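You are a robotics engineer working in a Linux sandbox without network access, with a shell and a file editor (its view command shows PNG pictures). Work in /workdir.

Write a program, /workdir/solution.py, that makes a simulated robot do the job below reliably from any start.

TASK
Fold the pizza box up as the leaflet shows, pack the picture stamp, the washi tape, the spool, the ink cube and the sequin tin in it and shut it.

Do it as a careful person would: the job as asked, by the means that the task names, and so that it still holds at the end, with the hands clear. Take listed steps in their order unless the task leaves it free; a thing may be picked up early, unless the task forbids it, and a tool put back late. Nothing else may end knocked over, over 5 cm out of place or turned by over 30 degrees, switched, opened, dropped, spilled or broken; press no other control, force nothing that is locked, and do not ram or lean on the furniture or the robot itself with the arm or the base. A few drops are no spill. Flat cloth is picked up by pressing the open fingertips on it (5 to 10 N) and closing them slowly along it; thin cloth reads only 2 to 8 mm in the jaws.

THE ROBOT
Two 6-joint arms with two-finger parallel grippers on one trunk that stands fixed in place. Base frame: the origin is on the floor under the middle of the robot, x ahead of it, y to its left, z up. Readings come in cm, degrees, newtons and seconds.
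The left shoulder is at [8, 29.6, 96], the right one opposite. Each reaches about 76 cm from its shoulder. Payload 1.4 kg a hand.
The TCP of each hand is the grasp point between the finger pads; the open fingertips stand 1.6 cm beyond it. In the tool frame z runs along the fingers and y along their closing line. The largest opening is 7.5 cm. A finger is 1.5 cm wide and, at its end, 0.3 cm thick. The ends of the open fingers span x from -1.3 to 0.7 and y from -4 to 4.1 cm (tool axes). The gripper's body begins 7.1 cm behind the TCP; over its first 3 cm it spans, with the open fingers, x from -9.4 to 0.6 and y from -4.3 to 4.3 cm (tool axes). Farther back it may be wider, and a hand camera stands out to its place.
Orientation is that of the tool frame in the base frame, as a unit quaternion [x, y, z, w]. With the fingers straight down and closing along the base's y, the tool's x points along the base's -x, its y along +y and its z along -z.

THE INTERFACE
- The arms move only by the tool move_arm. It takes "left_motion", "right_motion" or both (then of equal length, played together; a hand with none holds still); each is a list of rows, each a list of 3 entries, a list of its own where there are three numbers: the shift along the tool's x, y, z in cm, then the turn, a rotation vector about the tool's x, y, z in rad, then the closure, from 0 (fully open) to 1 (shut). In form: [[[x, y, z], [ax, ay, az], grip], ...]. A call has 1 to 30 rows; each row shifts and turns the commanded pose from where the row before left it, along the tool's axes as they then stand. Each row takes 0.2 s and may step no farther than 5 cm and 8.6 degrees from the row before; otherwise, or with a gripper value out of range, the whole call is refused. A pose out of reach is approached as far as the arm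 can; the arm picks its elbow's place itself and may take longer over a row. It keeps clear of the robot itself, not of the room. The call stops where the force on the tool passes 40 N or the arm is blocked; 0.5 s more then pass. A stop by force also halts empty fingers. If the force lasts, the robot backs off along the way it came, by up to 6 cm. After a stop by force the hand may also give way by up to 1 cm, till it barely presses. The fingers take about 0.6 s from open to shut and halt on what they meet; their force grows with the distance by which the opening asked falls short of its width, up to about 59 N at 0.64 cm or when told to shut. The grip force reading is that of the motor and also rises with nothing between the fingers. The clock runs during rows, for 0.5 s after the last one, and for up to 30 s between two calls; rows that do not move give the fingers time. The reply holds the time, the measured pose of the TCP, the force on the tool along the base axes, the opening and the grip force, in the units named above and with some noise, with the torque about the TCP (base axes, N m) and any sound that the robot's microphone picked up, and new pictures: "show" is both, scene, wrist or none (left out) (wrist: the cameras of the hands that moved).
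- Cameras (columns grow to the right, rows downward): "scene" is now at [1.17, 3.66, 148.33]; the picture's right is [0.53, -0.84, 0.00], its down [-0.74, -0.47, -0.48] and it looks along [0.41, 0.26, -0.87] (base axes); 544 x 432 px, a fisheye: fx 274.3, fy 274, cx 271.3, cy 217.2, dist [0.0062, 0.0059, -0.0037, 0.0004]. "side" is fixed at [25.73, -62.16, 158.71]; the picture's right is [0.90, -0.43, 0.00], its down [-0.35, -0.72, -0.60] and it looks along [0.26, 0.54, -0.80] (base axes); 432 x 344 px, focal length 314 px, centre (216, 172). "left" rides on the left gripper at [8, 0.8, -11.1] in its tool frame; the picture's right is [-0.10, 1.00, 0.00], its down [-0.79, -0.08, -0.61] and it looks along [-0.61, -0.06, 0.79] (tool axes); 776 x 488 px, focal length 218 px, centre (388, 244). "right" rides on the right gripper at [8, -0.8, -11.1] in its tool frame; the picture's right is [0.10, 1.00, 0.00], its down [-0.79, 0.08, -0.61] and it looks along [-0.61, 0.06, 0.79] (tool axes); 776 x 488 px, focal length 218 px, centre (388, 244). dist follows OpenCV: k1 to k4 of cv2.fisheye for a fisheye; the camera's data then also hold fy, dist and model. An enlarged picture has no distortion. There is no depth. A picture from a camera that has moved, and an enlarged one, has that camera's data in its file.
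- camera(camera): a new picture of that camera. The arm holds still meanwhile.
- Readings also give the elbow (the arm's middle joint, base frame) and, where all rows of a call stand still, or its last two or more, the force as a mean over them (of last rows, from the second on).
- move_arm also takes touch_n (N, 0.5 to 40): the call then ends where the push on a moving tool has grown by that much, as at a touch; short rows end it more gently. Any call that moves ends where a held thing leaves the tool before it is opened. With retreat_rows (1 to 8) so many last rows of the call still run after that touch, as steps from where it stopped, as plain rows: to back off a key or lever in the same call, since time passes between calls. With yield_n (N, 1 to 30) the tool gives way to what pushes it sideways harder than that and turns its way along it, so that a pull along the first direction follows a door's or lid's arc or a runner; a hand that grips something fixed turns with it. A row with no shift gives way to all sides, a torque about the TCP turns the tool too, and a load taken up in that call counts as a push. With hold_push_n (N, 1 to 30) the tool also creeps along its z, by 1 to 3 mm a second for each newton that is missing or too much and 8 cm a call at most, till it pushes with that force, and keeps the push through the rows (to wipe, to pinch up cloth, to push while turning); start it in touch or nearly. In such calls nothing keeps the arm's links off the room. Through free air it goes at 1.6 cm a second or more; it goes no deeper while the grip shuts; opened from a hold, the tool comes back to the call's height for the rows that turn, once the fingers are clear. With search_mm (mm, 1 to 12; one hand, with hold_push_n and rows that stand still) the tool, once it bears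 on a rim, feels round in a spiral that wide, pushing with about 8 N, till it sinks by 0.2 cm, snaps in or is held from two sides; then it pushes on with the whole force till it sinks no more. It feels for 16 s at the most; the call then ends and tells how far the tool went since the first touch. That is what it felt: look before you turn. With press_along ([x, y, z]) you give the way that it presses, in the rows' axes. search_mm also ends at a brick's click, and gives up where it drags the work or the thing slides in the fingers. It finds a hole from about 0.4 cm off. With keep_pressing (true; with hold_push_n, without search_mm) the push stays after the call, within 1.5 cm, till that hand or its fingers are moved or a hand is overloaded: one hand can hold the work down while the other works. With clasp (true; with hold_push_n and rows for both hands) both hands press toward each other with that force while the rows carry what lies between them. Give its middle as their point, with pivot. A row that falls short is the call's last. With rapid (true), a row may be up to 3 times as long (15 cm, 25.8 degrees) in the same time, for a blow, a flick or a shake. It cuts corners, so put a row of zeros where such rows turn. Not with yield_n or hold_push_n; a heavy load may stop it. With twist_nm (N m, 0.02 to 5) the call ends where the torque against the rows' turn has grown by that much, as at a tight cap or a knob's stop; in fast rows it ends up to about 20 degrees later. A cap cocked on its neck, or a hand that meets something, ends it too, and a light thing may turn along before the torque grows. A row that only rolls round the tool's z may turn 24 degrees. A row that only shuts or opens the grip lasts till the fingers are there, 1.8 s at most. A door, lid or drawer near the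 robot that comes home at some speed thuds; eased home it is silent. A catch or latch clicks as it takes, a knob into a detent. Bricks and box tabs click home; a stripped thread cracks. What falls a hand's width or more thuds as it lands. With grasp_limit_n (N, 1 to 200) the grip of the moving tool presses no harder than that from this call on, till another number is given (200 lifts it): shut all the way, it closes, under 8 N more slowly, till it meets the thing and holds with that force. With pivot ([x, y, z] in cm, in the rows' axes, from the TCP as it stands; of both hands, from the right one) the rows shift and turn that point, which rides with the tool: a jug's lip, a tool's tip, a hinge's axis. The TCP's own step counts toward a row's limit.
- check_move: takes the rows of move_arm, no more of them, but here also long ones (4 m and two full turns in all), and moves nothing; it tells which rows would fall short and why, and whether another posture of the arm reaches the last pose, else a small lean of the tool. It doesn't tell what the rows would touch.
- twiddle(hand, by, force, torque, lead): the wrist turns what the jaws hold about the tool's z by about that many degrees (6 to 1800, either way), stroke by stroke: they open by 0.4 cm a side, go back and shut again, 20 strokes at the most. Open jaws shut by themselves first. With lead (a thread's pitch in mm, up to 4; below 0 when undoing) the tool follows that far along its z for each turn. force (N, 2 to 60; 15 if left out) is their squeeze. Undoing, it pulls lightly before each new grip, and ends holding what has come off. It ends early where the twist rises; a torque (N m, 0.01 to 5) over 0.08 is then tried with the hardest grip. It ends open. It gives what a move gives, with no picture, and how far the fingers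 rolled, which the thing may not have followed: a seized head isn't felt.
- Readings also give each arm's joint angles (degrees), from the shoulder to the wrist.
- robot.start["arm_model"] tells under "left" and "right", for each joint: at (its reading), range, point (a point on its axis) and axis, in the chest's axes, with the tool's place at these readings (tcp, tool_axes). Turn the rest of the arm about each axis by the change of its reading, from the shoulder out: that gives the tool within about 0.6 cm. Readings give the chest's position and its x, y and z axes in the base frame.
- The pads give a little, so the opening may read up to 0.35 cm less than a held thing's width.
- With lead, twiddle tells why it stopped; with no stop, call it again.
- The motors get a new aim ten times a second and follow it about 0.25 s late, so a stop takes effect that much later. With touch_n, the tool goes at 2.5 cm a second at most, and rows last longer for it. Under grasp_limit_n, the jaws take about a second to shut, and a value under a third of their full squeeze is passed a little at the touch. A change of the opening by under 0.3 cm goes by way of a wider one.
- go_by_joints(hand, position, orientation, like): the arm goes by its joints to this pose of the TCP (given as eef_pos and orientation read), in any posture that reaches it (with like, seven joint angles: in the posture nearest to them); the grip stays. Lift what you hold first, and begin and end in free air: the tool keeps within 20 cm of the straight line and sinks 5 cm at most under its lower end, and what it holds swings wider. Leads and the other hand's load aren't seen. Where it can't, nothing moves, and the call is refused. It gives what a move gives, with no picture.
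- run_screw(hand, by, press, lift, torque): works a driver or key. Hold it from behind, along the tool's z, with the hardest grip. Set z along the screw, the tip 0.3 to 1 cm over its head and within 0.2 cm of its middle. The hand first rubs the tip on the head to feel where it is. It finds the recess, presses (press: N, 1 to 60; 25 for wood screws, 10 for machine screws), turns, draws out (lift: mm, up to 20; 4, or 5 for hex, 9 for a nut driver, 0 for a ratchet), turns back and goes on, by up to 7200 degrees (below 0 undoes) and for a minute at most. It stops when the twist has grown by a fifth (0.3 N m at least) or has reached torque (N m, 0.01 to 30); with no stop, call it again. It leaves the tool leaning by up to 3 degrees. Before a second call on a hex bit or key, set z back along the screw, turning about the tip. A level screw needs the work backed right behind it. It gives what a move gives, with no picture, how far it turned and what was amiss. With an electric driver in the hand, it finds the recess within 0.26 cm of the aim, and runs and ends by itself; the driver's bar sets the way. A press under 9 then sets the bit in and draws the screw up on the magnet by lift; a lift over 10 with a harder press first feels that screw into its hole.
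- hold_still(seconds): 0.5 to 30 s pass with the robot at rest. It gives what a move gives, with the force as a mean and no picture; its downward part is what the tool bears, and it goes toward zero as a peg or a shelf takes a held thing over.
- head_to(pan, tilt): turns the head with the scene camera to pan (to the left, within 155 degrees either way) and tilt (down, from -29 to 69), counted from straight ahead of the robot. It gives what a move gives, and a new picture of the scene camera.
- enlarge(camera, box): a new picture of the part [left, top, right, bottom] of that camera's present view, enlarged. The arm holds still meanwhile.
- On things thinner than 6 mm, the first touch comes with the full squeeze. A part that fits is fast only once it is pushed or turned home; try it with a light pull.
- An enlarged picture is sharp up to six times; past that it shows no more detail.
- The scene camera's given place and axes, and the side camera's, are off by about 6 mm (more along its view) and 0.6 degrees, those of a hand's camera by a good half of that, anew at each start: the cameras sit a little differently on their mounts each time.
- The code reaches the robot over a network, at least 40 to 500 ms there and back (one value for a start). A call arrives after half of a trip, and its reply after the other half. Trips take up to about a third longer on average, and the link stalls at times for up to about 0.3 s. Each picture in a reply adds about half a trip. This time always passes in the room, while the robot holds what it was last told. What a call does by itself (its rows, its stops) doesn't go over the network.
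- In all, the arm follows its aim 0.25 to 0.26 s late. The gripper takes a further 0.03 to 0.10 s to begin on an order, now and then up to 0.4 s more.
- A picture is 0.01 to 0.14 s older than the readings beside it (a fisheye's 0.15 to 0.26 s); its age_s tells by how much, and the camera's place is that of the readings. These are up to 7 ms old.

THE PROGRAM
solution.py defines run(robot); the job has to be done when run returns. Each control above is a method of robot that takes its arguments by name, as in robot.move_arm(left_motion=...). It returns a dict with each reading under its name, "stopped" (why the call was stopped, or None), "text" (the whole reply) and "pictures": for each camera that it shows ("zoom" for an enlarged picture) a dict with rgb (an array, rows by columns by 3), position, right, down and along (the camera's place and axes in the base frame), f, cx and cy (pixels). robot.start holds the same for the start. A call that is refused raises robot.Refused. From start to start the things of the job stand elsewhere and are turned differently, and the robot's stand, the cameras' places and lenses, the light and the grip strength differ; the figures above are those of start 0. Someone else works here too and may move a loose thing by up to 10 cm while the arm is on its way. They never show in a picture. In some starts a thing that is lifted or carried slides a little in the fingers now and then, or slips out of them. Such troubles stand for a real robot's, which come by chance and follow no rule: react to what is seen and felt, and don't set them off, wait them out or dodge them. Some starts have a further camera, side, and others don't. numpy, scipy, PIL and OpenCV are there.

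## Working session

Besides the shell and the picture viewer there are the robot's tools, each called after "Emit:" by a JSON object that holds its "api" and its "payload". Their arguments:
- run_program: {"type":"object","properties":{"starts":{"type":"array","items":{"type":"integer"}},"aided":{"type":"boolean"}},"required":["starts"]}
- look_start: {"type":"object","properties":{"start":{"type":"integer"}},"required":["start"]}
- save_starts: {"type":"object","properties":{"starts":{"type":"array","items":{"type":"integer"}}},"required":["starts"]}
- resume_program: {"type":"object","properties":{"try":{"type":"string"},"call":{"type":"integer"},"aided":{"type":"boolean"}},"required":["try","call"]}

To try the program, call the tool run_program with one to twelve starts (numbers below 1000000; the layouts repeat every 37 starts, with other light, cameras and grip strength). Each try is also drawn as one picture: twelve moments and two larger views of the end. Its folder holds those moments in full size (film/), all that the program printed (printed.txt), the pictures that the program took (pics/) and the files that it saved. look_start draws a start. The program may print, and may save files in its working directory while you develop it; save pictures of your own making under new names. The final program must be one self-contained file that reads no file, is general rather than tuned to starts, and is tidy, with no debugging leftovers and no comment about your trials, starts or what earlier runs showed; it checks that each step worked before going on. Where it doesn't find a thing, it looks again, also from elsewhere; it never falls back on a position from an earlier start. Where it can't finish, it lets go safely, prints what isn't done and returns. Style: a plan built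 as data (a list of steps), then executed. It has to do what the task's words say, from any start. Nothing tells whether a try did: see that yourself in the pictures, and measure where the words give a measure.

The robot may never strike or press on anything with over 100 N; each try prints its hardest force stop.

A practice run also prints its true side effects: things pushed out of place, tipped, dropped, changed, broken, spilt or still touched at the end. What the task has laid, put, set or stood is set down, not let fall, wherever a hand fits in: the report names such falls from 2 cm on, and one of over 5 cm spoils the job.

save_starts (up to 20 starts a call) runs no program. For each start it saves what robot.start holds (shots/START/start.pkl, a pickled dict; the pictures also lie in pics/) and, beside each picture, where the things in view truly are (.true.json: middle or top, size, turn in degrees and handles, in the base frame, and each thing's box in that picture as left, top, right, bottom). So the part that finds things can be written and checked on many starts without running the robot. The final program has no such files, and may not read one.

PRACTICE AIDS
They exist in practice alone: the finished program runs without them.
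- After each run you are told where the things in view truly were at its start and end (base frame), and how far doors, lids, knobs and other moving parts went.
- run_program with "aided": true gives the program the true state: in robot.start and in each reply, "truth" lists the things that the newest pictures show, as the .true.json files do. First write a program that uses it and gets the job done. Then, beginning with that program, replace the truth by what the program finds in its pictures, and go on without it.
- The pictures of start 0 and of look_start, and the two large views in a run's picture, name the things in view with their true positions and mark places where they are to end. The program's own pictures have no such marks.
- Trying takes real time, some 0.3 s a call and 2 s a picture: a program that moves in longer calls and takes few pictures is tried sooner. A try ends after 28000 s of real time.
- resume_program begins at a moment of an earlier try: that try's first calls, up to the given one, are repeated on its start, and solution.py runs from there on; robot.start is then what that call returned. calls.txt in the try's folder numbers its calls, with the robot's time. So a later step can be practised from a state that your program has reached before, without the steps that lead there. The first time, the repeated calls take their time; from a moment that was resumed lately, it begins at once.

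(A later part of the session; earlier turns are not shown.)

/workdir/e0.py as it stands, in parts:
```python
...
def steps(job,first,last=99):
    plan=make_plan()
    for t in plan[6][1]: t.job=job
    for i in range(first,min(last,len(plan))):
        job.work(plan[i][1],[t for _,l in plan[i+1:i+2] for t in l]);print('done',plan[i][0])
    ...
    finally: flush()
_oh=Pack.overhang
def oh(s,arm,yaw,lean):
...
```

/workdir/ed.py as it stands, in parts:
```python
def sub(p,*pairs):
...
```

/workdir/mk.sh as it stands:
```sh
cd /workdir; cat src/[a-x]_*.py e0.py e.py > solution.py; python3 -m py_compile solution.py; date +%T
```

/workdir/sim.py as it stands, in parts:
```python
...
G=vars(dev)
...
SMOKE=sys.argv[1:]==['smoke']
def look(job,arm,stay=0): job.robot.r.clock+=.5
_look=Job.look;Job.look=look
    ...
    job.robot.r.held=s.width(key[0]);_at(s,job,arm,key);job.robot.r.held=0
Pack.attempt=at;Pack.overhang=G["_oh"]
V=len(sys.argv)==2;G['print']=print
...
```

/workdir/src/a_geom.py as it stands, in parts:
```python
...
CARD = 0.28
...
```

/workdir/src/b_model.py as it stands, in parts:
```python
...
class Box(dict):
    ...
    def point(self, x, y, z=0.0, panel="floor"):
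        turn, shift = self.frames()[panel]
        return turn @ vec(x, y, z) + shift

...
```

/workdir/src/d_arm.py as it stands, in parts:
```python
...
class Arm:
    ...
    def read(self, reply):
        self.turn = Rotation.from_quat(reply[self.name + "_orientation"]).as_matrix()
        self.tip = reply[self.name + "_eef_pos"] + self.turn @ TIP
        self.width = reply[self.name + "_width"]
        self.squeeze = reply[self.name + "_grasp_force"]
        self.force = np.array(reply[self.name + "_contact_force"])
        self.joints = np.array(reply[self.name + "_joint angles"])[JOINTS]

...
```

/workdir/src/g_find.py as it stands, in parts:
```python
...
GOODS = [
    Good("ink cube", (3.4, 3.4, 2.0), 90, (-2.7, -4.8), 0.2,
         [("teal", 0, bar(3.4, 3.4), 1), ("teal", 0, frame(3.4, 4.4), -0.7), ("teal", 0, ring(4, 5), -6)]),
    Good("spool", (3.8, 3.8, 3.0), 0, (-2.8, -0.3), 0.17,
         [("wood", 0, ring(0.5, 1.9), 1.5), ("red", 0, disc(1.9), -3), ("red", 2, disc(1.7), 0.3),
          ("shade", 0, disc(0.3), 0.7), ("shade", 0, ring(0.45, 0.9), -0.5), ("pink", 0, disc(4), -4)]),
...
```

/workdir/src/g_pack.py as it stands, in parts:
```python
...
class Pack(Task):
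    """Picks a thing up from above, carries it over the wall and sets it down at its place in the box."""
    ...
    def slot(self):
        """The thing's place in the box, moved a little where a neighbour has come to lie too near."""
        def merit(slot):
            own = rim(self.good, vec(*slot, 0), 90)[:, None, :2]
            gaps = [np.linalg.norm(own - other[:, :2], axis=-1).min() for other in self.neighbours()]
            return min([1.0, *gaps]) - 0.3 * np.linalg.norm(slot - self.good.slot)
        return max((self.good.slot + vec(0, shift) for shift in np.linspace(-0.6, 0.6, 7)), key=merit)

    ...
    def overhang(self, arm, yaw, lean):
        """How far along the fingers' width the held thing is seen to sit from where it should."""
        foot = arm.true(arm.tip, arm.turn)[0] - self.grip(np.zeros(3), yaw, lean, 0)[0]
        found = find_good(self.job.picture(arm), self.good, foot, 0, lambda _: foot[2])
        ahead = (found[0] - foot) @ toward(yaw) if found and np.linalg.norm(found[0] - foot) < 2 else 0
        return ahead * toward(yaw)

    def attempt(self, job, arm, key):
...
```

```bash
cd /workdir && cat src/e_reach.py src/h_lid.py
```

```text
# What can be reached, and where the box has to stand for it.

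HAND_CORNERS = np.array([(x, s * y, -h) for x, y, h in ((0, 0.5, 0), (-9.7, 5, 8.2), (0.6, 6, 7.5), (10, 3, 12),
                                                        (-4.5, 4, 22)) for s in (1, -1)], float)

HAND_BALLS = np.array([(0, 0, -2.5, 3.8), (-3, 0, -10, 6.5), (8, 0, -13.5, 3.8), (-4.6, 0, -18, 7.6), (-6, 0, -25, 7)])

# One way to do a task: its settings, its poses for a box at the origin, the ways in which the other hand may
# steady the box meanwhile (None if it need not), and the arms that may take it.
Way = namedtuple("Way", "key poses cost rests arms", defaults=[None, ("left", "right")])


def hand_gap(poses, other):
    """The least gap between a hand at any of the poses and the other hand."""
    balls = np.array([tip + HAND_BALLS[:, :3] @ turn.T for tip, turn, _ in (other, *poses)])
    radii = HAND_BALLS[:, 3]
    return (np.linalg.norm(balls[1:, :, None] - balls[0], axis=-1) - radii[:, None] - radii).min()


def clashes(points, pose, margin=0.0):
    """How many of the points lie in the hand."""
    tip, turn, width = pose
    x, y, z = ((points - tip) @ turn).T
    y, h = abs(y), -z
    beyond_pad = y - width / 2
    finger = [h, 8.7 - h, x + 0.9 + 0.87 * h, 0.9 - x, beyond_pad, 0.6 + 0.27 * h - beyond_pad]
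    palm = [h - 8, 21 - h, x + 10, 1.5 - x, 5.2 - y]
    camera = [h - 11.3, 17 - h, x, 10.7 - x, 3.5 - y]
    return int(np.any([np.min(part, 0) > -margin for part in (finger, palm, camera)], 0).sum())


def raised_edges(box, *but):
    points = box.carry(MARK_AT, MARK_PANEL)
    return points[(points[:, 2] > TABLE + 1) & ~np.isin(MARK_PANEL, [NAMES.index(name) for name in but])]


def place_of(box):
    return vec(box["x"], box["y"], box["yaw"])


def placed(box, place):
    return box.but(dict(zip(("x", "y", "yaw"), place)))


def spread(places, points):
    """The turn of each place, and the points as they lie for a box at each place."""
    turns = Rotation.from_rotvec(np.radians(places[:, 2:]) * Z).as_matrix()
    return turns, points @ turns.transpose(0, 2, 1) + (places * (1, 1, 0))[:, None]


def carried(places, poses):
    """The tips and turns of the poses for a box at each place."""
    spins, tips = spread(places, np.array([pose[0] for pose in poses]))
    return tips, spins[:, None] @ np.array([pose[1] for pose in poses])


def forearm_gap(places, poses_by_arm):
    """For each place of the box, the least gap between either forearm and the other arm."""
    balls = []
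    for arm, poses in poses_by_arm.items():
        tips, turns = carried(places, poses)
        hand = tips[..., None, :] + HAND_BALLS[2:, :3] @ turns.swapaxes(-1, -2)
        balls.append(np.concatenate([arm.forearm(tips, turns), hand], -2))
    radii = np.r_[5, 5, 5, HAND_BALLS[2:, 3]]
    gaps = np.linalg.norm(balls[0][..., None, :] - balls[1][..., None, :, :], axis=-1) - radii[:, None] - radii
    gaps[..., 3:, 3:] = np.inf
    return np.nan_to_num(gaps.min((1, 2, 3)))


class Room:
    """The free strip of the table, from its near edge to what stands behind, and the goods board in it."""

    def __init__(self, near, far, board):
        self.near, self.far, self.board = near, far, board
        self.goods_height, self.barred = 4, set()

    def off_board(self, points):
        x, y, yaw = self.board
        return (abs(((points - (x, y, 0)) @ spin(Z * yaw))[..., :2]) - BOARD / 2).max(-1)

    def bare(self, points):
        """Whether nothing but the table and the box can show at these points."""
        return (points[..., 0] > self.near + 2) & (self.off_board(points) > 2)

    def box_room(self, box, places):
        """The least clearance of the box at each place, from the table's edge too."""
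        corners = np.vstack([np.c_[PANELS[name][3], np.zeros(len(PANELS[name][3]))] @ turn.T + shift
                             for name, (turn, shift) in box.frames().items()])
        _, points = spread(places, np.vstack([(0, 0, 0), (0, 6, 0), corners, box.carry(MARK_AT, MARK_PANEL)[::8]]))
        x, y, height = np.moveaxis(points - TABLE * Z, -1, 0)
        from_goods = np.maximum(self.off_board(points) + 1.3 * (height > 2.5), height - self.goods_height)
        return np.min([x[:, :2].min(1) - self.near - 5, self.far - x.max(1), x.min(1) - 15, 68 - abs(y).max(1),
                       from_goods.min(1)], 0)

    def reach(self, arm, poses, places):
        """For each place of the box, the margin in degrees with which the arm can take all the poses."""
        tips, turns, widths = (np.array(column) for column in zip(*poses))
        at, turned = carried(places, poses)
        margin = arm.solve(*arm.as_read(at, turned))[1].min(1)
        good = margin > -5
        if good.any():
            hands = HAND_CORNERS * np.where(HAND_CORNERS[:, 2:] == 0, widths[:, None, None] + 0.5, 1)
            corners = (tips[:, None] + hands @ turns.transpose(0, 2, 1)).reshape(-1, 3)
            height = corners[:, 2] - TABLE
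            points = spread(places[good], corners)[1]
            from_goods = np.maximum(self.off_board(points), height - self.goods_height)
            room = np.minimum(self.far + 0.3 * height - points[..., 0], from_goods)
            on_table = points[..., 0] - self.near + np.select([height < 1, height < 3.2], [-1.8, 3.5], np.inf)
            margin[good] = np.min([margin[good], 8 * room.min(1), 8 * on_table.min(1)], 0)
        return margin

    def options(self, arms, ways, places, to_beat=0.0):
        """Yields each arm, way and rest of the other hand, with its margin at each place, less a share of its cost."""
        known = {}
        for (arm, other), way in product((arms, arms[::-1]), ways):
            if arm.name not in way.arms:
                continue
            margin = self.reach(arm, way.poses, places) - way.cost / 3
            if way.rests is None and (arm, way.key, None) not in self.barred:
                yield margin, arm, way, None
            for rest in way.rests if way.rests and (margin > 0).any() else ():
                if (other, rest.key) not in known:
                    known[other, rest.key] = self.reach(other, rest.poses, places) - rest.cost / 3
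                between = heading(way.poses[0][0] - rest.poses[0][0]) + places[:, 2]
                uncrossed = (95 - abs(wrap(between - heading(arm.pivots[0] - other.pivots[0])))) / 3
                both = np.min([margin, known[other, rest.key], uncrossed], 0)
                good = both > np.maximum(0, to_beat)
                if good.any() and (arm, way.key, rest.key) not in self.barred:
                    gap = forearm_gap(places[good], {arm: way.poses, other: rest.poses[1:2]})
                    both[good] = np.minimum(both[good], 3 * (gap - 2.5))
                    yield both, arm, way, rest

    def best_reach(self, arms, ways, places):
        best = np.full(len(places), -60.0)
        for margin, *_ in self.options(arms, ways, places, best):
            np.maximum(best, margin, out=best)
        return best

    def choose(self, arms, ways, place, resting=None):
        """The arm, way and rest that suit best where the box stands; None if none will do."""
        def effort(arm, way):
            if resting and resting[:2] == (arm, way.key):
                return -3
            spins, tips = spread(place[None], way.poses[0][0][None])
            journey = abs(arm.solve(tips[0, 0], spins[0] @ way.poses[0][1])[0] - arm.joints).sum()
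            return 0.7 * way.cost + np.nan_to_num(journey) ** 0.5 / 2

        scored = [(min(margin[0], 9) - effort(arm, way) - (effort(arms[arm is arms[0]], rest) if rest else 0),
                   arm, way, rest) for margin, arm, way, rest in self.options(arms, ways, place[None]) if margin[0] > 0]
        return max(scored, key=lambda option: option[0])[1:] if scored else None

    def drawing(self, arm, box, poses):
        """The best straight row of places, from where the box stands, at which the arm takes one pose after the other."""
        moves = np.array(list(product(range(-20, 21, 2), range(-24, 25, 2), range(-48, 49, 6))), float)
        rows = place_of(box) + np.linspace(0, 1, len(poses))[:, None, None] * moves
        origin = placed(box, (0, 0, 0))
        margin = np.min([np.minimum(self.reach(arm, [pose], places), 3 * self.box_room(origin, places))
                         for pose, places in zip(poses[2:], rows[2:])], 0)
        return rows[:, np.argmax(np.minimum(margin, 8) - 0.1 * np.linalg.norm(moves * (1, 1, 0.4), axis=1))]

    def better_place(self, arms, box, wanted, needed, later):
        """A place that suits one of the wanted lists of ways, and many others; with the arm and hold to get there."""
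        here, origin = place_of(box), placed(box, (0, 0, 0))
        moves = np.array(list(product(range(-22, 23, 2), range(-36, 37, 3), range(-110, 111, 10))), float)
        moves = moves[self.box_room(origin, here + moves) > 0]
        if len(moves) < 200:
            moves = np.vstack([moves + between for between in product((0, 1), (0, 1.5), (0, 5))])
        moves = moves[self.box_room(origin, here + moves) > 1.5]
        if needed:
            moves = moves[self.best_reach(arms, needed, here + moves) > 4]
        margins = np.array([self.best_reach(arms, ways, here + moves) for ways in wanted])
        suited = margins.max(0) > np.clip(margins.max(initial=0) - 2, 0.5, 3)
        moves, margins = moves[suited], margins[:, suited]
        if not len(moves):
            return None
        worth = margins.max(0).clip(0, 12) + margins.clip(0, 9).sum(0)
        worth -= 0.15 * np.hypot(*moves[:, :2].T) + 0.08 * abs(moves[:, 2])
        served = margins.min(0) > 3
        for ways in later:
            worth += served * 0.6 * self.best_reach(arms, ways, here + moves).clip(0, 9)
        shares = np.linspace(0, 1, 5)
        least = min(0.5, self.box_room(origin, here[None])[0] - 0.5)
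        free = np.all([self.box_room(origin, here + share * moves) > least for share in np.linspace(0, 1, 9)], 0)
        order = np.argsort(-worth[free])[:400]
        order = np.union1d(order, np.flatnonzero(moves[free, 2] == 0))
        moves, worth = moves[free][order], worth[free][order]
        options = []
        for way, arm in product(holds(origin) if len(moves) else [], arms):
            if self.reach(arm, way.poses, here[None])[0] > 2:
                margin = np.min([self.reach(arm, way.poses, here + share * moves) for share in shares], 0)
                able = (margin > 2) & ((way.key[0] != "press") | (moves[:, 2] == 0))
                total = np.where(able, worth + 0.3 * margin.clip(0, 10) - 0.3 * way.cost, -np.inf)
                if able.any():
                    options.append((total.max(), arm, way, here + moves[total.argmax()]))
        return max(options, key=lambda option: option[0])[1:] if options else None


class Pinch:
    """Poses of a hand whose jaws close across a crease that lies on the table.

    Places are given outward from the crease and up from the card; a roll lifts the outer finger.
    """

    def __init__(self, box, name, station, flip, pitch, roll):
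        _, at, out, _ = PANELS[name]
        self.roll = roll
        self.out = box.way(*out)
        self.along = np.cross(Z, self.out)
        self.crease = box.point(at[0], at[1], CARD + 0.6 * abs(sin(pitch))) + self.along * station
        self.upright = hand_turn(heading(self.out) + 90 * flip) @ spin(-Y * pitch)

    def inner(self, x, z, roll=0.0, width=WIDEST):
        """The pose with the inner fingertip at this place."""
        turn = spin(-self.along * roll)
        tip = self.crease + self.out * x + Z * (z + 0.3 * max(0, sin(roll))) + turn @ self.out * width / 2
        return tip, turn @ self.upright, width

    def outer(self, x, z, roll=0.0, width=WIDEST):
        return self.inner(x - width * cos(roll), z - width * sin(roll), roll, width)

    def middle(self, x, z, roll=0.0, width=WIDEST):
        return self.inner(x - width / 2 * cos(roll), z - width / 2 * sin(roll), roll, width)

    def place(self, point):
        return (point - self.crease) @ self.out, point[2] - TABLE - CARD


def pinch_ways(box, name, stations, poses, but, pitches=(0, 15, 28), rolls=(0,)):
    """The ways to work across a crease; poses(pinch) are those that count, and the panels in but may be touched."""
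    edges, ways = raised_edges(box, *but), []
    for key in product(stations, (1, -1), pitches, rolls):
        taken = poses(Pinch(box, name, *key))
        cost = 0.5 * abs(key[0]) + 0.1 * (key[2] + abs(key[3]))
        ways.append(Way(key, taken, cost + max(clashes(edges, pose) for pose in taken)))
    return ways


def presses(box, spots, width=5.0, leans=(0, 22, 36), changes=()):
    """The ways to press a flat panel to the table, clear of the panels through all changes. Poses: over it, on it."""
    edges, ways = np.vstack([raised_edges(box.but(change)) for change in ({}, *changes)]), []
    for (x, y), yaw, lean in product(spots, range(0, 360, 30), leans):
        poses = [(box.point(x, y, z + 0.6 * sin(lean)), hand_turn(yaw, lean, yaw), width) for z in (7, CARD)]
        if not clashes(edges, poses[1], 0.7):
            ways.append(Way(("press", x, y, yaw, lean), poses, 0.1 * lean + 0.2 * abs(x)))
    return ways


def clamps(box, pitches):
    """The ways to hold the box by an upright wall. Poses: over it, on it."""
    ways = []
    for name in ("right side", "left side", "front"):
        angle, middle = box[name], 0.33 * (name == "front")
        if 70 < angle < 100 and (name != "front" or box["top"] > 85):
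            def poses(pinch):
                return [pinch.middle(r * cos(angle) - middle, r * sin(angle), angle - 90, 3.4) for r in (7.5, 3.2)]
            ways += [way._replace(key=(name, *way.key))
                     for way in pinch_ways(box, name, (-3, 0, 3), poses, (name, "top", "inner"), pitches)]
    return ways


def steadied(ways, rests, until=None):
    """The ways, each with those rests of the other hand that keep clear of its poses, up to the given one."""
    return [way._replace(rests=[rest for rest in rests if hand_gap(way.poses[:until], rest.poses[1]) > 0.5])
            for way in ways]


def holds(box):
    """The ways to move the box: to press on a flat panel and slide it, or to carry it by a wall."""
    slides = presses(box, ((0, 0), (0, 22), (5, 0), (-5, 0)), 2.0, (0, 25)) if box["top"] < 45 else []
    return [way._replace(cost=way.cost + 6) for way in slides] + clamps(box, (0, 25))


# The lid.


def swung(box, swing):
    """The box with its lid swung up from the table by this angle, shared out as the two creases take it."""
    lid = np.interp(swing, (12, 50, 100, 190), (0, 10, 10, 100))
    return box.but({"back": swing - lid, "lid": lid})


def swing_of(box):
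    return box["back"] + box["lid"]


class LiftLid(Task):
    """Lifts the lid and the back wall off the table by a wing, which pivots between the fingertips."""

    name = "back wall"
    HIGHEST = 54

    def done(self, job):
        return swing_of(job.box) > 8

    def grip(self, box, key, swing, z=0.0, width=0.0):
        hand, flip, pitch = key
        tip = swung(box, swing).point(7.69 if hand == "right" else -7.69, 25, 2.6, "lid")
        return tip + Z * z, Pinch(box, f"{hand} wing", 0, flip, pitch, 0).upright, width

    def ways(self, box):
        ways, now = [], swing_of(box)
        for key in product(("right", "left"), (1, -1), (0, 12, 25, 35)):
            poses = [self.grip(box, key, now, 6, WIDEST), *(self.grip(box, key, s) for s in (now, 30, self.HIGHEST))]
            if not clashes(raised_edges(swung(box, self.HIGHEST), f"{key[0]} wing"), poses[-1]):
                ways.append(Way(key, poses, 0.1 * key[2]))
        return steadied(ways, clamps(box, (0, 22, 36)))

    def attempt(self, job, arm, key):
        box, body, now, rest = job.box, job.body, swing_of(job.box), 20
        body.move(arm, self.grip(box, key, now, 4, 3), self.grip(box, key, now, 0, 3), grasp_limit_n=200)
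        body.move(arm, *[self.grip(box, key, now)] * 8, grasp_limit_n=9)
        body.move(arm, *(self.grip(box, key, swing) for swing in np.linspace(now, self.HIGHEST, 7)), pace=0.8)
        body.wait(8)
        body.move(arm, *(self.grip(box, key, swing) for swing in np.linspace(self.HIGHEST, rest, 6)), pace=1)
        body.move(arm, *[self.grip(box, key, rest, 0, 2.5)] * 4, self.grip(box, key, rest, 6, 2.5))
        job.expect({"back": rest - 4, "lid": 0})


class ShutLid(Task):
    """Slips the fingers under the lid's end and swings it over, while the other hand holds the front wall.

    Then one finger keeps the lid down and the other backs the box, and the hand at the front tucks the flap in.
    """

    name = "lid"

    def done(self, job):
        return swing_of(job.box) > 168 and job.box["flap"] > 80

    @staticmethod
    def reaching(box, pinch):
        """The poses that bring the fingers behind the lid, wherever it rests."""
        if swing_of(box) > 55:
            x, z = pinch.place(box.point(0, 26.5, 0, "lid"))
            return [pinch.middle(x + gap, z + gap, -42, 0) for gap in (5, 2, 0.5)]
        x, z = pinch.place(box.point(0, 30.07, 0, "lid"))
        return [pinch.middle(*at, -42, 0) for at in ((x + 2.5, z + 6), (x + 2, max(0.3, z - 6)), (x - 1.5, max(0.3, z - 6)))]

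    @staticmethod
    def behind(box, pinch, swing):
        """The pose that has pushed the lid this far."""
        if swing < 62:
            x, z = pinch.place(swung(box, swing).point(0, 30.07, 0, "lid"))
            return pinch.middle(x - 3.5 * cos(62) + 0.3, z - 3.5 * sin(62), -42, 0)
        return pinch.middle(*pinch.place(swung(box, swing).point(0, 26.5, -0.2, "lid")), -42, 0)

    @staticmethod
    def rise(swing):
        """How far above the hinge the rear hand's finger meets the lid."""
        return -5.8 * sin(swing) / cos(swing)

    @staticmethod
    def backing(pinch, rise, gap=-0.6):
        """The pose with one fingertip on the lid and the other behind the back wall."""
        return pinch.outer(CARD / 2 + gap, 0.5 + rise, -37)

    @staticmethod
    def tucking(box, pinch, swing, flap, gap=0.0):
        x, z = pinch.place(swung(box, swing).but({"flap": flap}).point(0, 32.5, -0.3 - gap, "flap"))
        return pinch.middle(x, z, -35, 0)

    @staticmethod
    def stopping(pinch):
        return pinch.outer(0.15, 4.1, -45, 2.3)

    @staticmethod
    def watching(pinch):
        return pinch.middle(7, 12, -35, WIDEST)

    def ways(self, box):
        def poses(pinch):
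            return [*self.reaching(box, pinch)[:2], *(self.behind(box, pinch, swing) for swing in (60, 90)),
                    *(self.backing(pinch, rise) for rise in (11, 0))]

        rests = []
        for rest in clamps(box, (0, 22, 36)):
            if rest.key[:2] == ("front", 0):
                pinch = Pinch(box, *rest.key)
                rests.append(rest._replace(poses=[*rest.poses, self.stopping(pinch), self.watching(pinch),
                                                  self.tucking(box, pinch, 171, 105)]))
        return steadied(pinch_ways(box, "back", (0,), poses, NAMES), rests, 5)

    def attempt(self, job, arm, key):
        helper, rest = job.other(arm), job.resting[1]
        try:
            self.tuck(job, arm, helper, rest, *self.swing_over(job, arm, key, helper, rest))
        except Stopped:
            job.expect({"back": 20, "lid": 0}, 3, 6)
        tip, turn = arm.true(arm.tip, arm.turn)
        away = Pinch(job.box, "back", *key).out
        job.body.move(arm, *((tip + up * Z + out * away, turn, WIDEST) for up, out in ((1.5, 1), (5, 13))), pace=1)
        job.body.move(helper, self.watching(Pinch(job.box, *rest)), pace=1)
        job.expect({"back": 55, "lid": 55})
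        job.expect({"back": 88, "lid": 90, "flap": 90})

    @staticmethod
    def confirm(job, helper, swing, **others):
        """The lid's swing as the front hand sees it."""
        job.expect({"back": 88, "lid": swing - 88, **others})
        if not job.look(helper, views=[None]) or abs(swing_of(job.box) - swing) > 16:
            raise Stopped
        return swing_of(job.box)

    def swing_over(self, job, arm, key, helper, rest):
        """Brings the lid down to ajar. Tells the rear hand's crease and rise."""
        box, move = job.box, job.body.move
        back, front = Pinch(box, "back", *key), Pinch(box, *rest)
        swings = np.linspace(swing_of(box) + 5, max(90, swing_of(box)), 9)
        move(arm, *self.reaching(box, back)[1:], *(self.behind(box, back, swing) for swing in swings), pace=0.9)
        job.resting = None
        move(helper, *(front.outer(0.15, *pose) for pose in ((3.2, 0, 1.3), (3.6, -4, 3.4), (4.1, -32, 3.4))),
             self.stopping(front), pace=0.4)
        move(arm, *(self.backing(back, *at) for at in ((11, 0.5), (6, 1.4), (3.6, 1.4), (3.4, 0.5))), pace=0.6)
        rise = 3.4 + 0.85 * (self.rise(150) - self.rise(self.confirm(job, helper, 143)))
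        move(arm, self.backing(back, rise, 0.5), self.backing(back, rise, -1), pace=0.4)
        return back, rise

    def tuck(self, job, arm, helper, rest, back, rise):
        """Pushes the flap in till its edge is seen to clear the front wall, and draws it down behind that."""
        body, front = job.body, Pinch(job.box, *rest)
        body.move(helper, front.outer(4.5, 4.5, -45, 2.3), front.middle(4.5, 10, -35, 0))
        swing = self.confirm(job, helper, 155)
        box, front, sunk = job.box, Pinch(job.box, *rest), self.rise(swing) - rise
        body.move(helper, self.tucking(box, front, swing, box["flap"], 2))
        body.move(helper, *(self.tucking(box, front, swing, flap) for flap in np.linspace(box["flap"], 106, 5)), pace=0.5)
        tip, turn, _ = self.tucking(box, front, 159, 110)
        body.move_both({arm: [self.backing(back, self.rise(157) - sunk)], helper: [(tip, turn, 0)]}, pace=0.4)
        for _ in range(5):
            self.confirm(job, helper, 160, flap=98)
            x, z = Pinch(job.box, *rest).place(job.box.point(0, 34.25, 0, "flap"))
            if x < -1.1:
                break
            tip = tip - front.out * min(1, 0.9 * (x + 1.5)) + Z * np.clip(6 - z, -1, 1)
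            body.move(helper, (tip, turn, 0), pace=0.3)
        else:
            raise Stopped
        tip = tip - Z * (z - 4)
        body.move_both({arm: [self.backing(back, self.rise(167) - sunk)], helper: [(tip, turn, 0)]}, pace=0.4)
        for rise in self.rise(168) - sunk - np.arange(0, 1.5, 0.25):
            if not body.move(arm, self.backing(back, rise)) or arm.force[2] > 8:
                break
        tip = tip + 2.5 * front.out + 0.3 * Z
        body.move_both({arm: [self.backing(back, rise - 0.3)], helper: [(tip, turn, 0)]}, pace=0.5)
        body.move(helper, front.middle(2, 9, -35, 0))
        self.confirm(job, helper, 172, flap=95)
        if job.box["flap"] < 80:
            raise Stopped
        body.move(helper, front.middle(-2.8, 9.5, -35, 0), *[front.middle(-2.8, 5.1, -35, 0)] * 8 * PAUSE, pace=0.7)

    def check(self, job, arm, way):
        job.look(job.other(arm))


class PressRidge(Task):
    """Presses on the front wall, so that its tabs end at the bottom of their slots."""

    name = "front wall"

    def __init__(self):
        self.pressed = False

    def done(self, job):
        if swing_of(job.box) < 155:
            raise Trouble("the lid has sprung open again")
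        return self.pressed

    @staticmethod
    def over(box, key, z):
        yaw, lean = key
        return box.point(0, -8.4, z + 0.4 * sin(lean)), hand_turn(box["yaw"] + yaw, lean, box["yaw"] + yaw), WIDEST

    def ways(self, box):
        return [Way(key, [self.over(box, key, z) for z in (12, 5, 0.8)], 0.2 * key[1]) for key in product((90, -90), (0, 12))]

    def attempt(self, job, arm, key):
        box, body = job.box, job.body
        body.move(arm, self.over(box, key, 8), self.over(box, key, 5.9), pace=1)
        body.bear_down(arm, [self.over(box, key, z) for z in np.arange(5.7, 3.3, -0.3)], -20 * Z)
        body.wait(10)
        body.move(arm, self.over(box, key, 7), pace=0.5)
        self.pressed = True
```

```bash
cd /workdir && cat src/g_find.py && cat t13.py gs.py && python3 t13.py 093; python3 t13.py 091
```

```text
# Finding things on the table.


def from_above(pic, low, high, height, step):
    """A grid of points at a height, and the logarithms of the colours that the picture shows there."""
    x, y = np.mgrid[low[0]:high[0]:step, low[1]:high[1]:step]
    points = np.stack([x, y, np.full_like(x, height)], -1)
    return points, np.log(sample(pic["rgb"], project(pic, points)).astype(np.float32) + 10)


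def best_cover(points, layers, reach, yaws, merit=sum):
    """The place where shapes cover most; layers pairs each map of gains with a shape's weight at given points."""
    step = points[1, 0, 0] - points[0, 0, 0]
    offsets = np.moveaxis(np.indices((2 * int(reach / step) + 1,) * 2) - int(reach / step), 0, -1) * step
    found = []
    for yaw in yaws:
        local = offsets @ spin(Z * yaw)[:2, :2]
        score = merit([cv2.filter2D(gain.astype(np.float32), -1, shape(local).astype(np.float32),
                                    borderType=cv2.BORDER_CONSTANT) for gain, shape in layers])
        found.append((float(score.max()), *points.reshape(-1, 3)[score.argmax(), :2], yaw))
    return max(found)[0], vec(*max(found)[1:])


def find_layout(pic):
    """The flat blank and the room around it, from the head camera; None if they do not show."""
    step = 0.5
    points, logs = from_above(pic, (10, -80), (90, 70), TABLE, step)
    x, y = points[..., 0], points[..., 1]
    warmth, light = logs[..., 0] - logs[..., 2], logs[..., 1]
    middle = (x > 38) & (x < 62) & (abs(y) < 35)
    plain = np.median(logs[middle & (warmth < np.percentile(warmth[middle], 25))], 0)
    warmth, light = warmth - plain[0] + plain[2], light - plain[1]
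    warmth *= 0.55 / np.clip(np.percentile(warmth[middle], 90), 0.2, 0.6)
    grey = (abs(warmth) < 0.2) & (light > -0.45)
    near = x[np.argmax(np.convolve(grey[:, abs(y[0] + 5) < 40].mean(1) > 0.15, np.ones(16), "valid") == 16), 0]
    left = y[0, grey[(x[:, 0] > near) & (x[:, 0] < near + 45)].mean(0) > 0.35].max(initial=0)
    dark = cv2.dilate(((light < -0.6) & (warmth < 0.25)).astype(np.uint8), np.ones((5, 5))) > 0
    known = (x > near) & ~dark
    gain = np.where(y < left, np.clip((warmth - 0.3) / 0.12, -1, 1), -1) * known

    def blank(xy, margin=0.05):
        return np.any([inside(outline, xy, margin) for *_, outline in PANELS.values()], 0)

    area, place = best_cover(points, [(gain, blank)], 36, range(0, 360, 3))
    taken = blank((points[..., :2] - place[:2]) @ spin(Z * place[2])[:2, :2], 2.0)
    gain = np.where(grey | (y > left) | taken & (gain > 0) | (x < near), -1, 1) * ~dark
    board_area, board = best_cover(points, [(gain, lambda xy: (abs(xy) < BOARD / 2).all(-1))], 16, range(0, 180, 3))
    if area * step ** 2 < 650 or board_area * step ** 2 < 220:
        return None
    room = Room(near, near + 35, board)
    busy = cv2.morphologyEx(logs, cv2.MORPH_GRADIENT, np.ones((3, 3))).max(-1) > 0.35
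    behind = busy & ~taken & (room.off_board(points) > 3) & (x > near + 26) & (y > -35) & (y < 25)
    room.far = min(room.far, np.sort(np.r_[x[behind], [np.inf] * 20])[15])
    return flat_box(*place), room


def disc(radius):
    return lambda xy: np.linalg.norm(xy, axis=-1) < radius


def ring(inner, outer):
    return lambda xy: disc(outer)(xy) & ~disc(inner)(xy)


def bar(length, width, y=0.0):
    return lambda xy: (abs(xy - (0, y)) < (length / 2, width / 2)).all(-1)


def frame(inner, outer):
    return lambda xy: bar(outer, outer)(xy) & ~bar(inner, inner)(xy)


# A thing to pack: its size, the turn after which it looks the same (0 if round), its place in the box, the least
# likeness to know it by, and its marks: a colour, a depth below the top, a shape, and a weight for or against it.
Good = namedtuple("Good", "name size symmetry slot least marks")

GOODS = [
    Good("ink cube", (3.4, 3.4, 2.0), 90, (-2.7, -4.8), 0.2,
         [("teal", 0, bar(3.4, 3.4), 1), ("teal", 0, frame(3.4, 4.4), -0.7), ("teal", 0, ring(4, 5), -6)]),
    Good("spool", (3.8, 3.8, 3.0), 0, (-2.8, -0.3), 0.17,
         [("wood", 0, ring(0.5, 1.9), 1.5), ("red", 0, disc(1.9), -3), ("red", 2, disc(1.7), 0.3),
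          ("shade", 0, disc(0.3), 0.7), ("shade", 0, ring(0.45, 0.9), -0.5), ("pink", 0, disc(4), -4)]),
    Good("washi tape", (4.2, 4.2, 1.8), 0, (-2.7, 4.6), 0.2,
         [("pink", 0, ring(1.4, 2.1), 0.8), ("pink", 0, disc(1.3), -1), ("pink", 0, ring(2.2, 2.8), -0.7)]),
    Good("sequin tin", (4.4, 4.4, 2.2), 0, (3.0, -3.0), 0.33,
         [("yellow", 0, disc(1.85), 1), ("yellow", 0, ring(1.9, 2.4), -2), ("yellow", 0, ring(2.5, 4.5), -3),
          ("teal", 0, ring(1.9, 2.6), -6)]),
    Good("picture stamp", (5.0, 3.6, 2.2), 360, (3.0, 3.0), 0.2,
         [("green", 0, bar(3.6, 0.4, 0.12), 0.5), ("green", 0, bar(5.4, 2.4), -1),
          ("salmon", 0, bar(3.6, 0.4, -0.48), 0.5), ("salmon", 0, bar(5.4, 2.4), -1)]),
]


def colours(logs):
    """How much of each colour (0 to 1) shows at each point, measured against the brown of the card nearby."""
    tints = np.stack([logs[..., 0] - logs[..., 1], logs[..., 1] - logs[..., 2], logs[..., 1]], -1)
    usual = vec(0.25, 0.33, np.median(logs[..., 1]))
    brown = (abs(tints - usual)[..., :2] < 0.18).all(-1)
    red, yellow, light = np.moveaxis(tints - np.median(np.vstack([tints[brown], [usual] * 200]), 0), -1, 0)
    signs = {"teal": [-4 * red - 1.8, 3 * light + 3], "pink": [7 * red, -7 * yellow - 1.3, 4 * light + 2.4],
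             "yellow": [6 * yellow - 0.8, 7 * red + 2.8, 4 * light + 1.6], "green": [-5 * red, 5 * yellow],
             "salmon": [7 * red, -7 * yellow], "red": [5 * red - 1, -3 * light - 1.5], "shade": [0.4 - 1.2 * light],
             "wood": [2 - 9 * abs(red), 2 - 8 * abs(yellow), 4 * light + 3]}
    return {name: np.min(values, 0).clip(0, 1) for name, values in signs.items()}


def find_good(pic, good, near, reach, ground):
    """The foot and yaw of a thing within reach of a point; None if it does not show. ground(point) is a height."""
    def share(shape):
        return lambda xy: shape(xy) / shape(xy).sum()

    def merit(shares):
        return np.prod([part.clip(0) ** weight if weight > 0 else np.exp(weight * part)
                        for part, (*_, weight) in zip(shares, good.marks)], 0)

    place, yaws = vec(*near[:2], 0), np.arange(0, good.symmetry or 1, 10)
    for step, window in ((0.16, reach), (0.07, 1.0)):
        top = ground(place * (1, 1, 0)) + good.size[2]
        maps = {depth: from_above(pic, place - window - 5, place + window + 5, top - depth, step)
                for _, depth, *_ in good.marks}
        shown = {depth: colours(logs) for depth, (_, logs) in maps.items()}
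        layers = [(shown[depth][colour], share(shape)) for colour, depth, shape, _ in good.marks]
        score, place = best_cover(maps[0][0], layers, 5, yaws, merit)
        yaws = place[2] + (np.arange(-8, 9, 2) if good.symmetry else yaws)
    return (vec(*place[:2], top - good.size[2]), place[2]) if score > good.least else None


from dev import *
import glob,sys
for run in sorted(glob.glob(f'runs/{sys.argv[1]}_start*')):
    try: P=pickle.load(open(run+'/pics.pkl','rb'));D=pickle.load(open(run+'/data.pkl','rb'))
    except Exception: continue
    lines=open(run+'/out.txt').read().split('\n');oh=None;o=[]
    for l in lines:
        if l.startswith(' overhang'): oh=float(l.split()[1])
        elif l.startswith(' spot') and oh is not None:
            n=int(l.split()[1]);p=next(p for p in P if p['n']==n and p['call']=='spot');T=p['truth']
            d=[d for d in D if d['n']<n-4][-1];ax=-d['turn'][:,0]*(1,1,0);ax/=np.linalg.norm(ax)
            B=next((t for dd in D if dd['n']>=n-1 for t in dd['truth'] if t['name']=='pizza box'),None)
            if p['good'] in T and B:
                b=flat_box(*B['centre'][:2],B['yaw']);g=next(g for g in GOODS if g.name==p['good'])
                o.append(f"{p['good'][:3]} {oh:.1f}>{(T[p['good']]['centre']-b.point(*g.slot))@ax:.1f}")
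            oh=None
    if o: print(run[5:],' | '.join(o))
# python3 gs.py RUNNO : final goods in true box frame minus slot, tilt; final crease angles
from dev import *
import sys
for f in sorted(glob.glob(f'runs/{sys.argv[1]}_*/log.pkl')):
    L=pickle.load(open(f,'rb'));K={}
    for r,c in L: K.update({t['name']:t for t in r.get('truth',[])})
    B=K['pizza box'];out=[]
    for g in GOODS:
        p=(np.array(K[g.name]['centre'])-B['centre'])@spin(Z*B['yaw'])
        if abs(p[:2]).max()<9: out.append('%+.1f,%+.1f'%tuple(p[:2]-g.slot)+(' T%d'%K[g.name]['tilt'] if K[g.name]['tilt']>3 else ''))
    if out: print(f[9:-8],' | '.join(out),[round(t['now']) for t in K.values() if 'now' in t])
print([t['name'][10:] for t in K.values() if 'now' in t])
093_start0 ink -1.2>1.5 | ink -1.1>0.7 | ink -1.6>0.3 | ink -1.2>0.7 | spo -1.1>1.7 | spo -0.2>0.6 | was 0.1>1.3 | seq 0.8>-0.2 | pic 0.0>0.3
093_start12 ink -0.5>0.9 | spo 0.2>0.6 | was -0.1>0.5 | seq 0.2>-0.1 | pic 0.2>-0.5
093_start2 ink -0.6>0.4 | spo 0.4>0.2 | was 0.0>0.2 | seq 0.3>-0.1 | pic -0.1>-0.2
093_start5 spo 0.0>-0.2 | was 0.0>-0.4 | seq 0.0>-0.3 | pic -0.3>-0.4 | ink -1.3>1.1
```

```bash
cd /workdir && cat > p.py <<'EOF'
from ed import sub
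sub('pack', ('    def overhang(', '    def attempt('), '',
 "job.box.point(*slot, CARD) - off, ", "job.box.point(*slot, CARD), ",
 "slot, off = self.slot(), np.zeros(3)", "slot = self.slot()",
 """        off = self.overhang(arm, job.box["yaw"] + key[0], key[1])\n""", "",
 """            job.packed[self.name] = place
""", """            job.packed[self.name] = place
        if len(job.packed) == len(GOODS):
            job.room.goods_height = 1.3
""")
EOF
cat ed.py; python3 p.py; grep -n "def attempt" -B4 src/g_pack.py
python3 - <<'EOF'
s=open('e0.py').read()
s=s[:s.index('_oh=Pack.overhang')].replace('plan[6][1]','plan[7][1]')
open('e0.py','w').write(s)
s=open('sim.py').read().replace(';Pack.overhang=G["_oh"]','').replace('def look(job,arm,stay=0): job.robot.r.clock+=.5','def look(job,arm,views=0): job.robot.r.clock+=.5;job.spans={};return True')
open('sim.py','w').write(s)
EOF
cat src/x_dbg.py; time python3 sim.py smoke | tail; time python3 sim.py 8 14
```

```text
def sub(p,*pairs):
    import glob
    p=p if '.' in p else glob.glob(f'/workdir/src/*_{p}.py')[0]
    s=open(p).read()
    for a,b in zip(pairs[::2],pairs[1::2]):
        if isinstance(a,tuple):
            i=s.index(a[0]);j=s.index(a[1],i) if a[1] else len(s);s=s[:i]+b+s[j:]
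        else:
            assert a in s,(p,a)
            s=s.replace(a,b)
    open(p,'w').write(s)
120-
121-    def holds(self, arm, key):
122-        return abs(arm.width - self.width(key[0]) + 0.1) < 0.5
123-
124:    def attempt(self, job, arm, key):
import time,pickle
from PIL import Image
np.set_printoptions(precision=2,suppress=True,linewidth=170)
def tr(r):
    o=[]
    for t in r.get('truth',[]):
        n=t['name'].replace('pizza box','').strip().replace('right ','R').replace('left ','L').replace('front ','f').replace('back ','b').replace('lid w','w')
        if 'now' in t and abs(t['now'])>1.5: o.append(f"{n} {t['now']:.0f}")
        if n=='': o.append(f"{t['centre'][0]},{t['centre'][1]},{t['yaw']:.0f}"+(f" t{t['tilt']}" if t['tilt'] else ''))
    return '; '.join(sorted(o))
TN={'front wall':'front','wall top':'top','inner wall':'inner','back wall':'back','lid flap':'flap','right lid wing':'right wing','left lid wing':'left wing'}
def tbox(r,box=None):
    box=box or flat_box(0,0,0);ch={}
    for t in r['truth']:
        n=t['name'].replace('pizza box','').strip()
        if n=='': ch.update(x=t['centre'][0],y=t['centre'][1],yaw=t['yaw'])
        elif 'now' in t: ch[TN.get(n,n)]=t['now']
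    return box.but(ch)
def patch(robot):
    if 'arm_model' not in robot.start: robot.start['arm_model']=ARM_MODEL
def rep(b,arm,tag):
    print(tag,(arm.tip-arm.command[0]).round(1),arm.force.round(0),arm.width,b.reply[arm.name+'_grasp_force'],tr(b.reply),b.reply['stopped'] or '',*[l for l in b.reply['text'].split('\n') if 'sound' in l or 'click' in l or 'heard' in l])
ARM_MODEL= {'left': {'at': [11.4, 20.19, 0.0, 86.66, 73.43, 90.21, 11.26], 'range': [[-148.0, 173.0], [-88.0, 118.0], [0.0, 0.0], [2.0, 175.0], [-88.0, 88.0], [2.0, 178.0], [-118.0, 118.0]], 'point': [[6.0, 30.0, -4.09], [7.96, 29.6, 0.0], [7.96, 29.6, 0.0], [16.89, 27.8, 24.78], [41.58, 22.82, 23.42], [45.42, 22.05, 16.0], [41.53, 22.85, 12.49]], 'axis': [[0.0, 0.0, -1.0], [0.1977, 0.9803, 0.0], [0.0, 0.0, 0.0], [0.1977, 0.9803, 0.0], [0.1977, 0.9803, 0.0], [0.9802, -0.1977, -0.0049], [0.004, -0.0046, 1.0]], 'slides': [False, False, False, False, False, False, False], 'tcp': [37.08, 22.92, -0.59], 'tool_axes': [[-1.0, 0.0026, 0.004], [0.0026, 1.0, 0.0046], [-0.004, 0.0046, -1.0]]}, 'right': {'at': [45.01, 18.99, 0.0, 88.32, 72.58, 90.1, 44.83], 'range': [[-148.0, 173.0], [-88.0, 118.0], [0.0, 0.0], [2.0, 175.0], [-88.0, 88.0], [2.0, 178.0], [-118.0, 118.0]], 'point': [[6.0, -30.0, -4.09], [7.41, -28.58, 0.0], [7.41, -28.58, 0.0], [13.49, -22.51, 24.96], [31.29, -4.71, 23.4], [34.09, -1.9, 16.01], [31.31, -4.7, 12.47]], 'axis': [[0.0, 0.0, 1.0], [-0.7072, 0.707, 0.0], [0.0, 0.0, 0.0], [-0.7072, 0.707, 0.0], [-0.7072, 0.707, 0.0], [-0.707, -0.7072, -0.002], [0.0027, 0.0001, -1.0]], 'slides': [False, False, False, False, False, False, False], 'tcp': [26.94, -4.71, -0.64], 'tool_axes': [[-1.0, -0.0031, -0.0027], [-0.0031, 1.0, 0.0001], [0.0027, 0.0001, -1.0]]}}
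 spot 19 ink cube [29.8 32.5 74.8] [0.4 0.3]
 spot 21 spool [29.2 23.2 74.8] [0.6 0.5]
 spot 23 washi tape [36.1 17.8 74.8] [0.6 0.4]
 spot 25 sequin tin [37.7 36.3 74.8] [0.6 0.6]
 spot 27 picture stamp [36.9 26.9 74.8] [0.7 0.4]
 L0 c28/0 t0 r m0.9 x 44 y -10 yaw 153
14 cpu 21 clock 1466 bad 1 ||lc||||  the flap did not come right in 18 atte
8 cpu 25 clock 1466 bad 0 rc||lc|||lc|  the flap did not come right in 18 atte
real	0m5.308s
user	0m5.510s
sys	0m0.394s

real	0m25.767s
user	0m45.850s
sys	0m1.041s
```

```bash
cd /workdir && cat > p.py <<'EOF'
from ed import sub
sub('fold', "            self.held = min(20, 2 * self.held + 2)\n", "            self.held, self.over = min(20, 2 * self.held + 2), self.over + 3\n")
EOF
python3 p.py; sh mk.sh; (time python3 sim.py) > sim_all.txt 2>&1 &
sleep 100; cat sim_all.txt
```

```text
00:57:40
0 cpu 41 clock 1375 bad 0 ||rcrc|rc||rc||rc||rc||
1 cpu 54 clock 1330 bad 0 rc|||||rc||rc||rc||
2 cpu 41 clock 1345 bad 0 rp||rc|||lc||lc||||
3 cpu 41 clock 1324 bad 0 ||rc|||lc||||||
```

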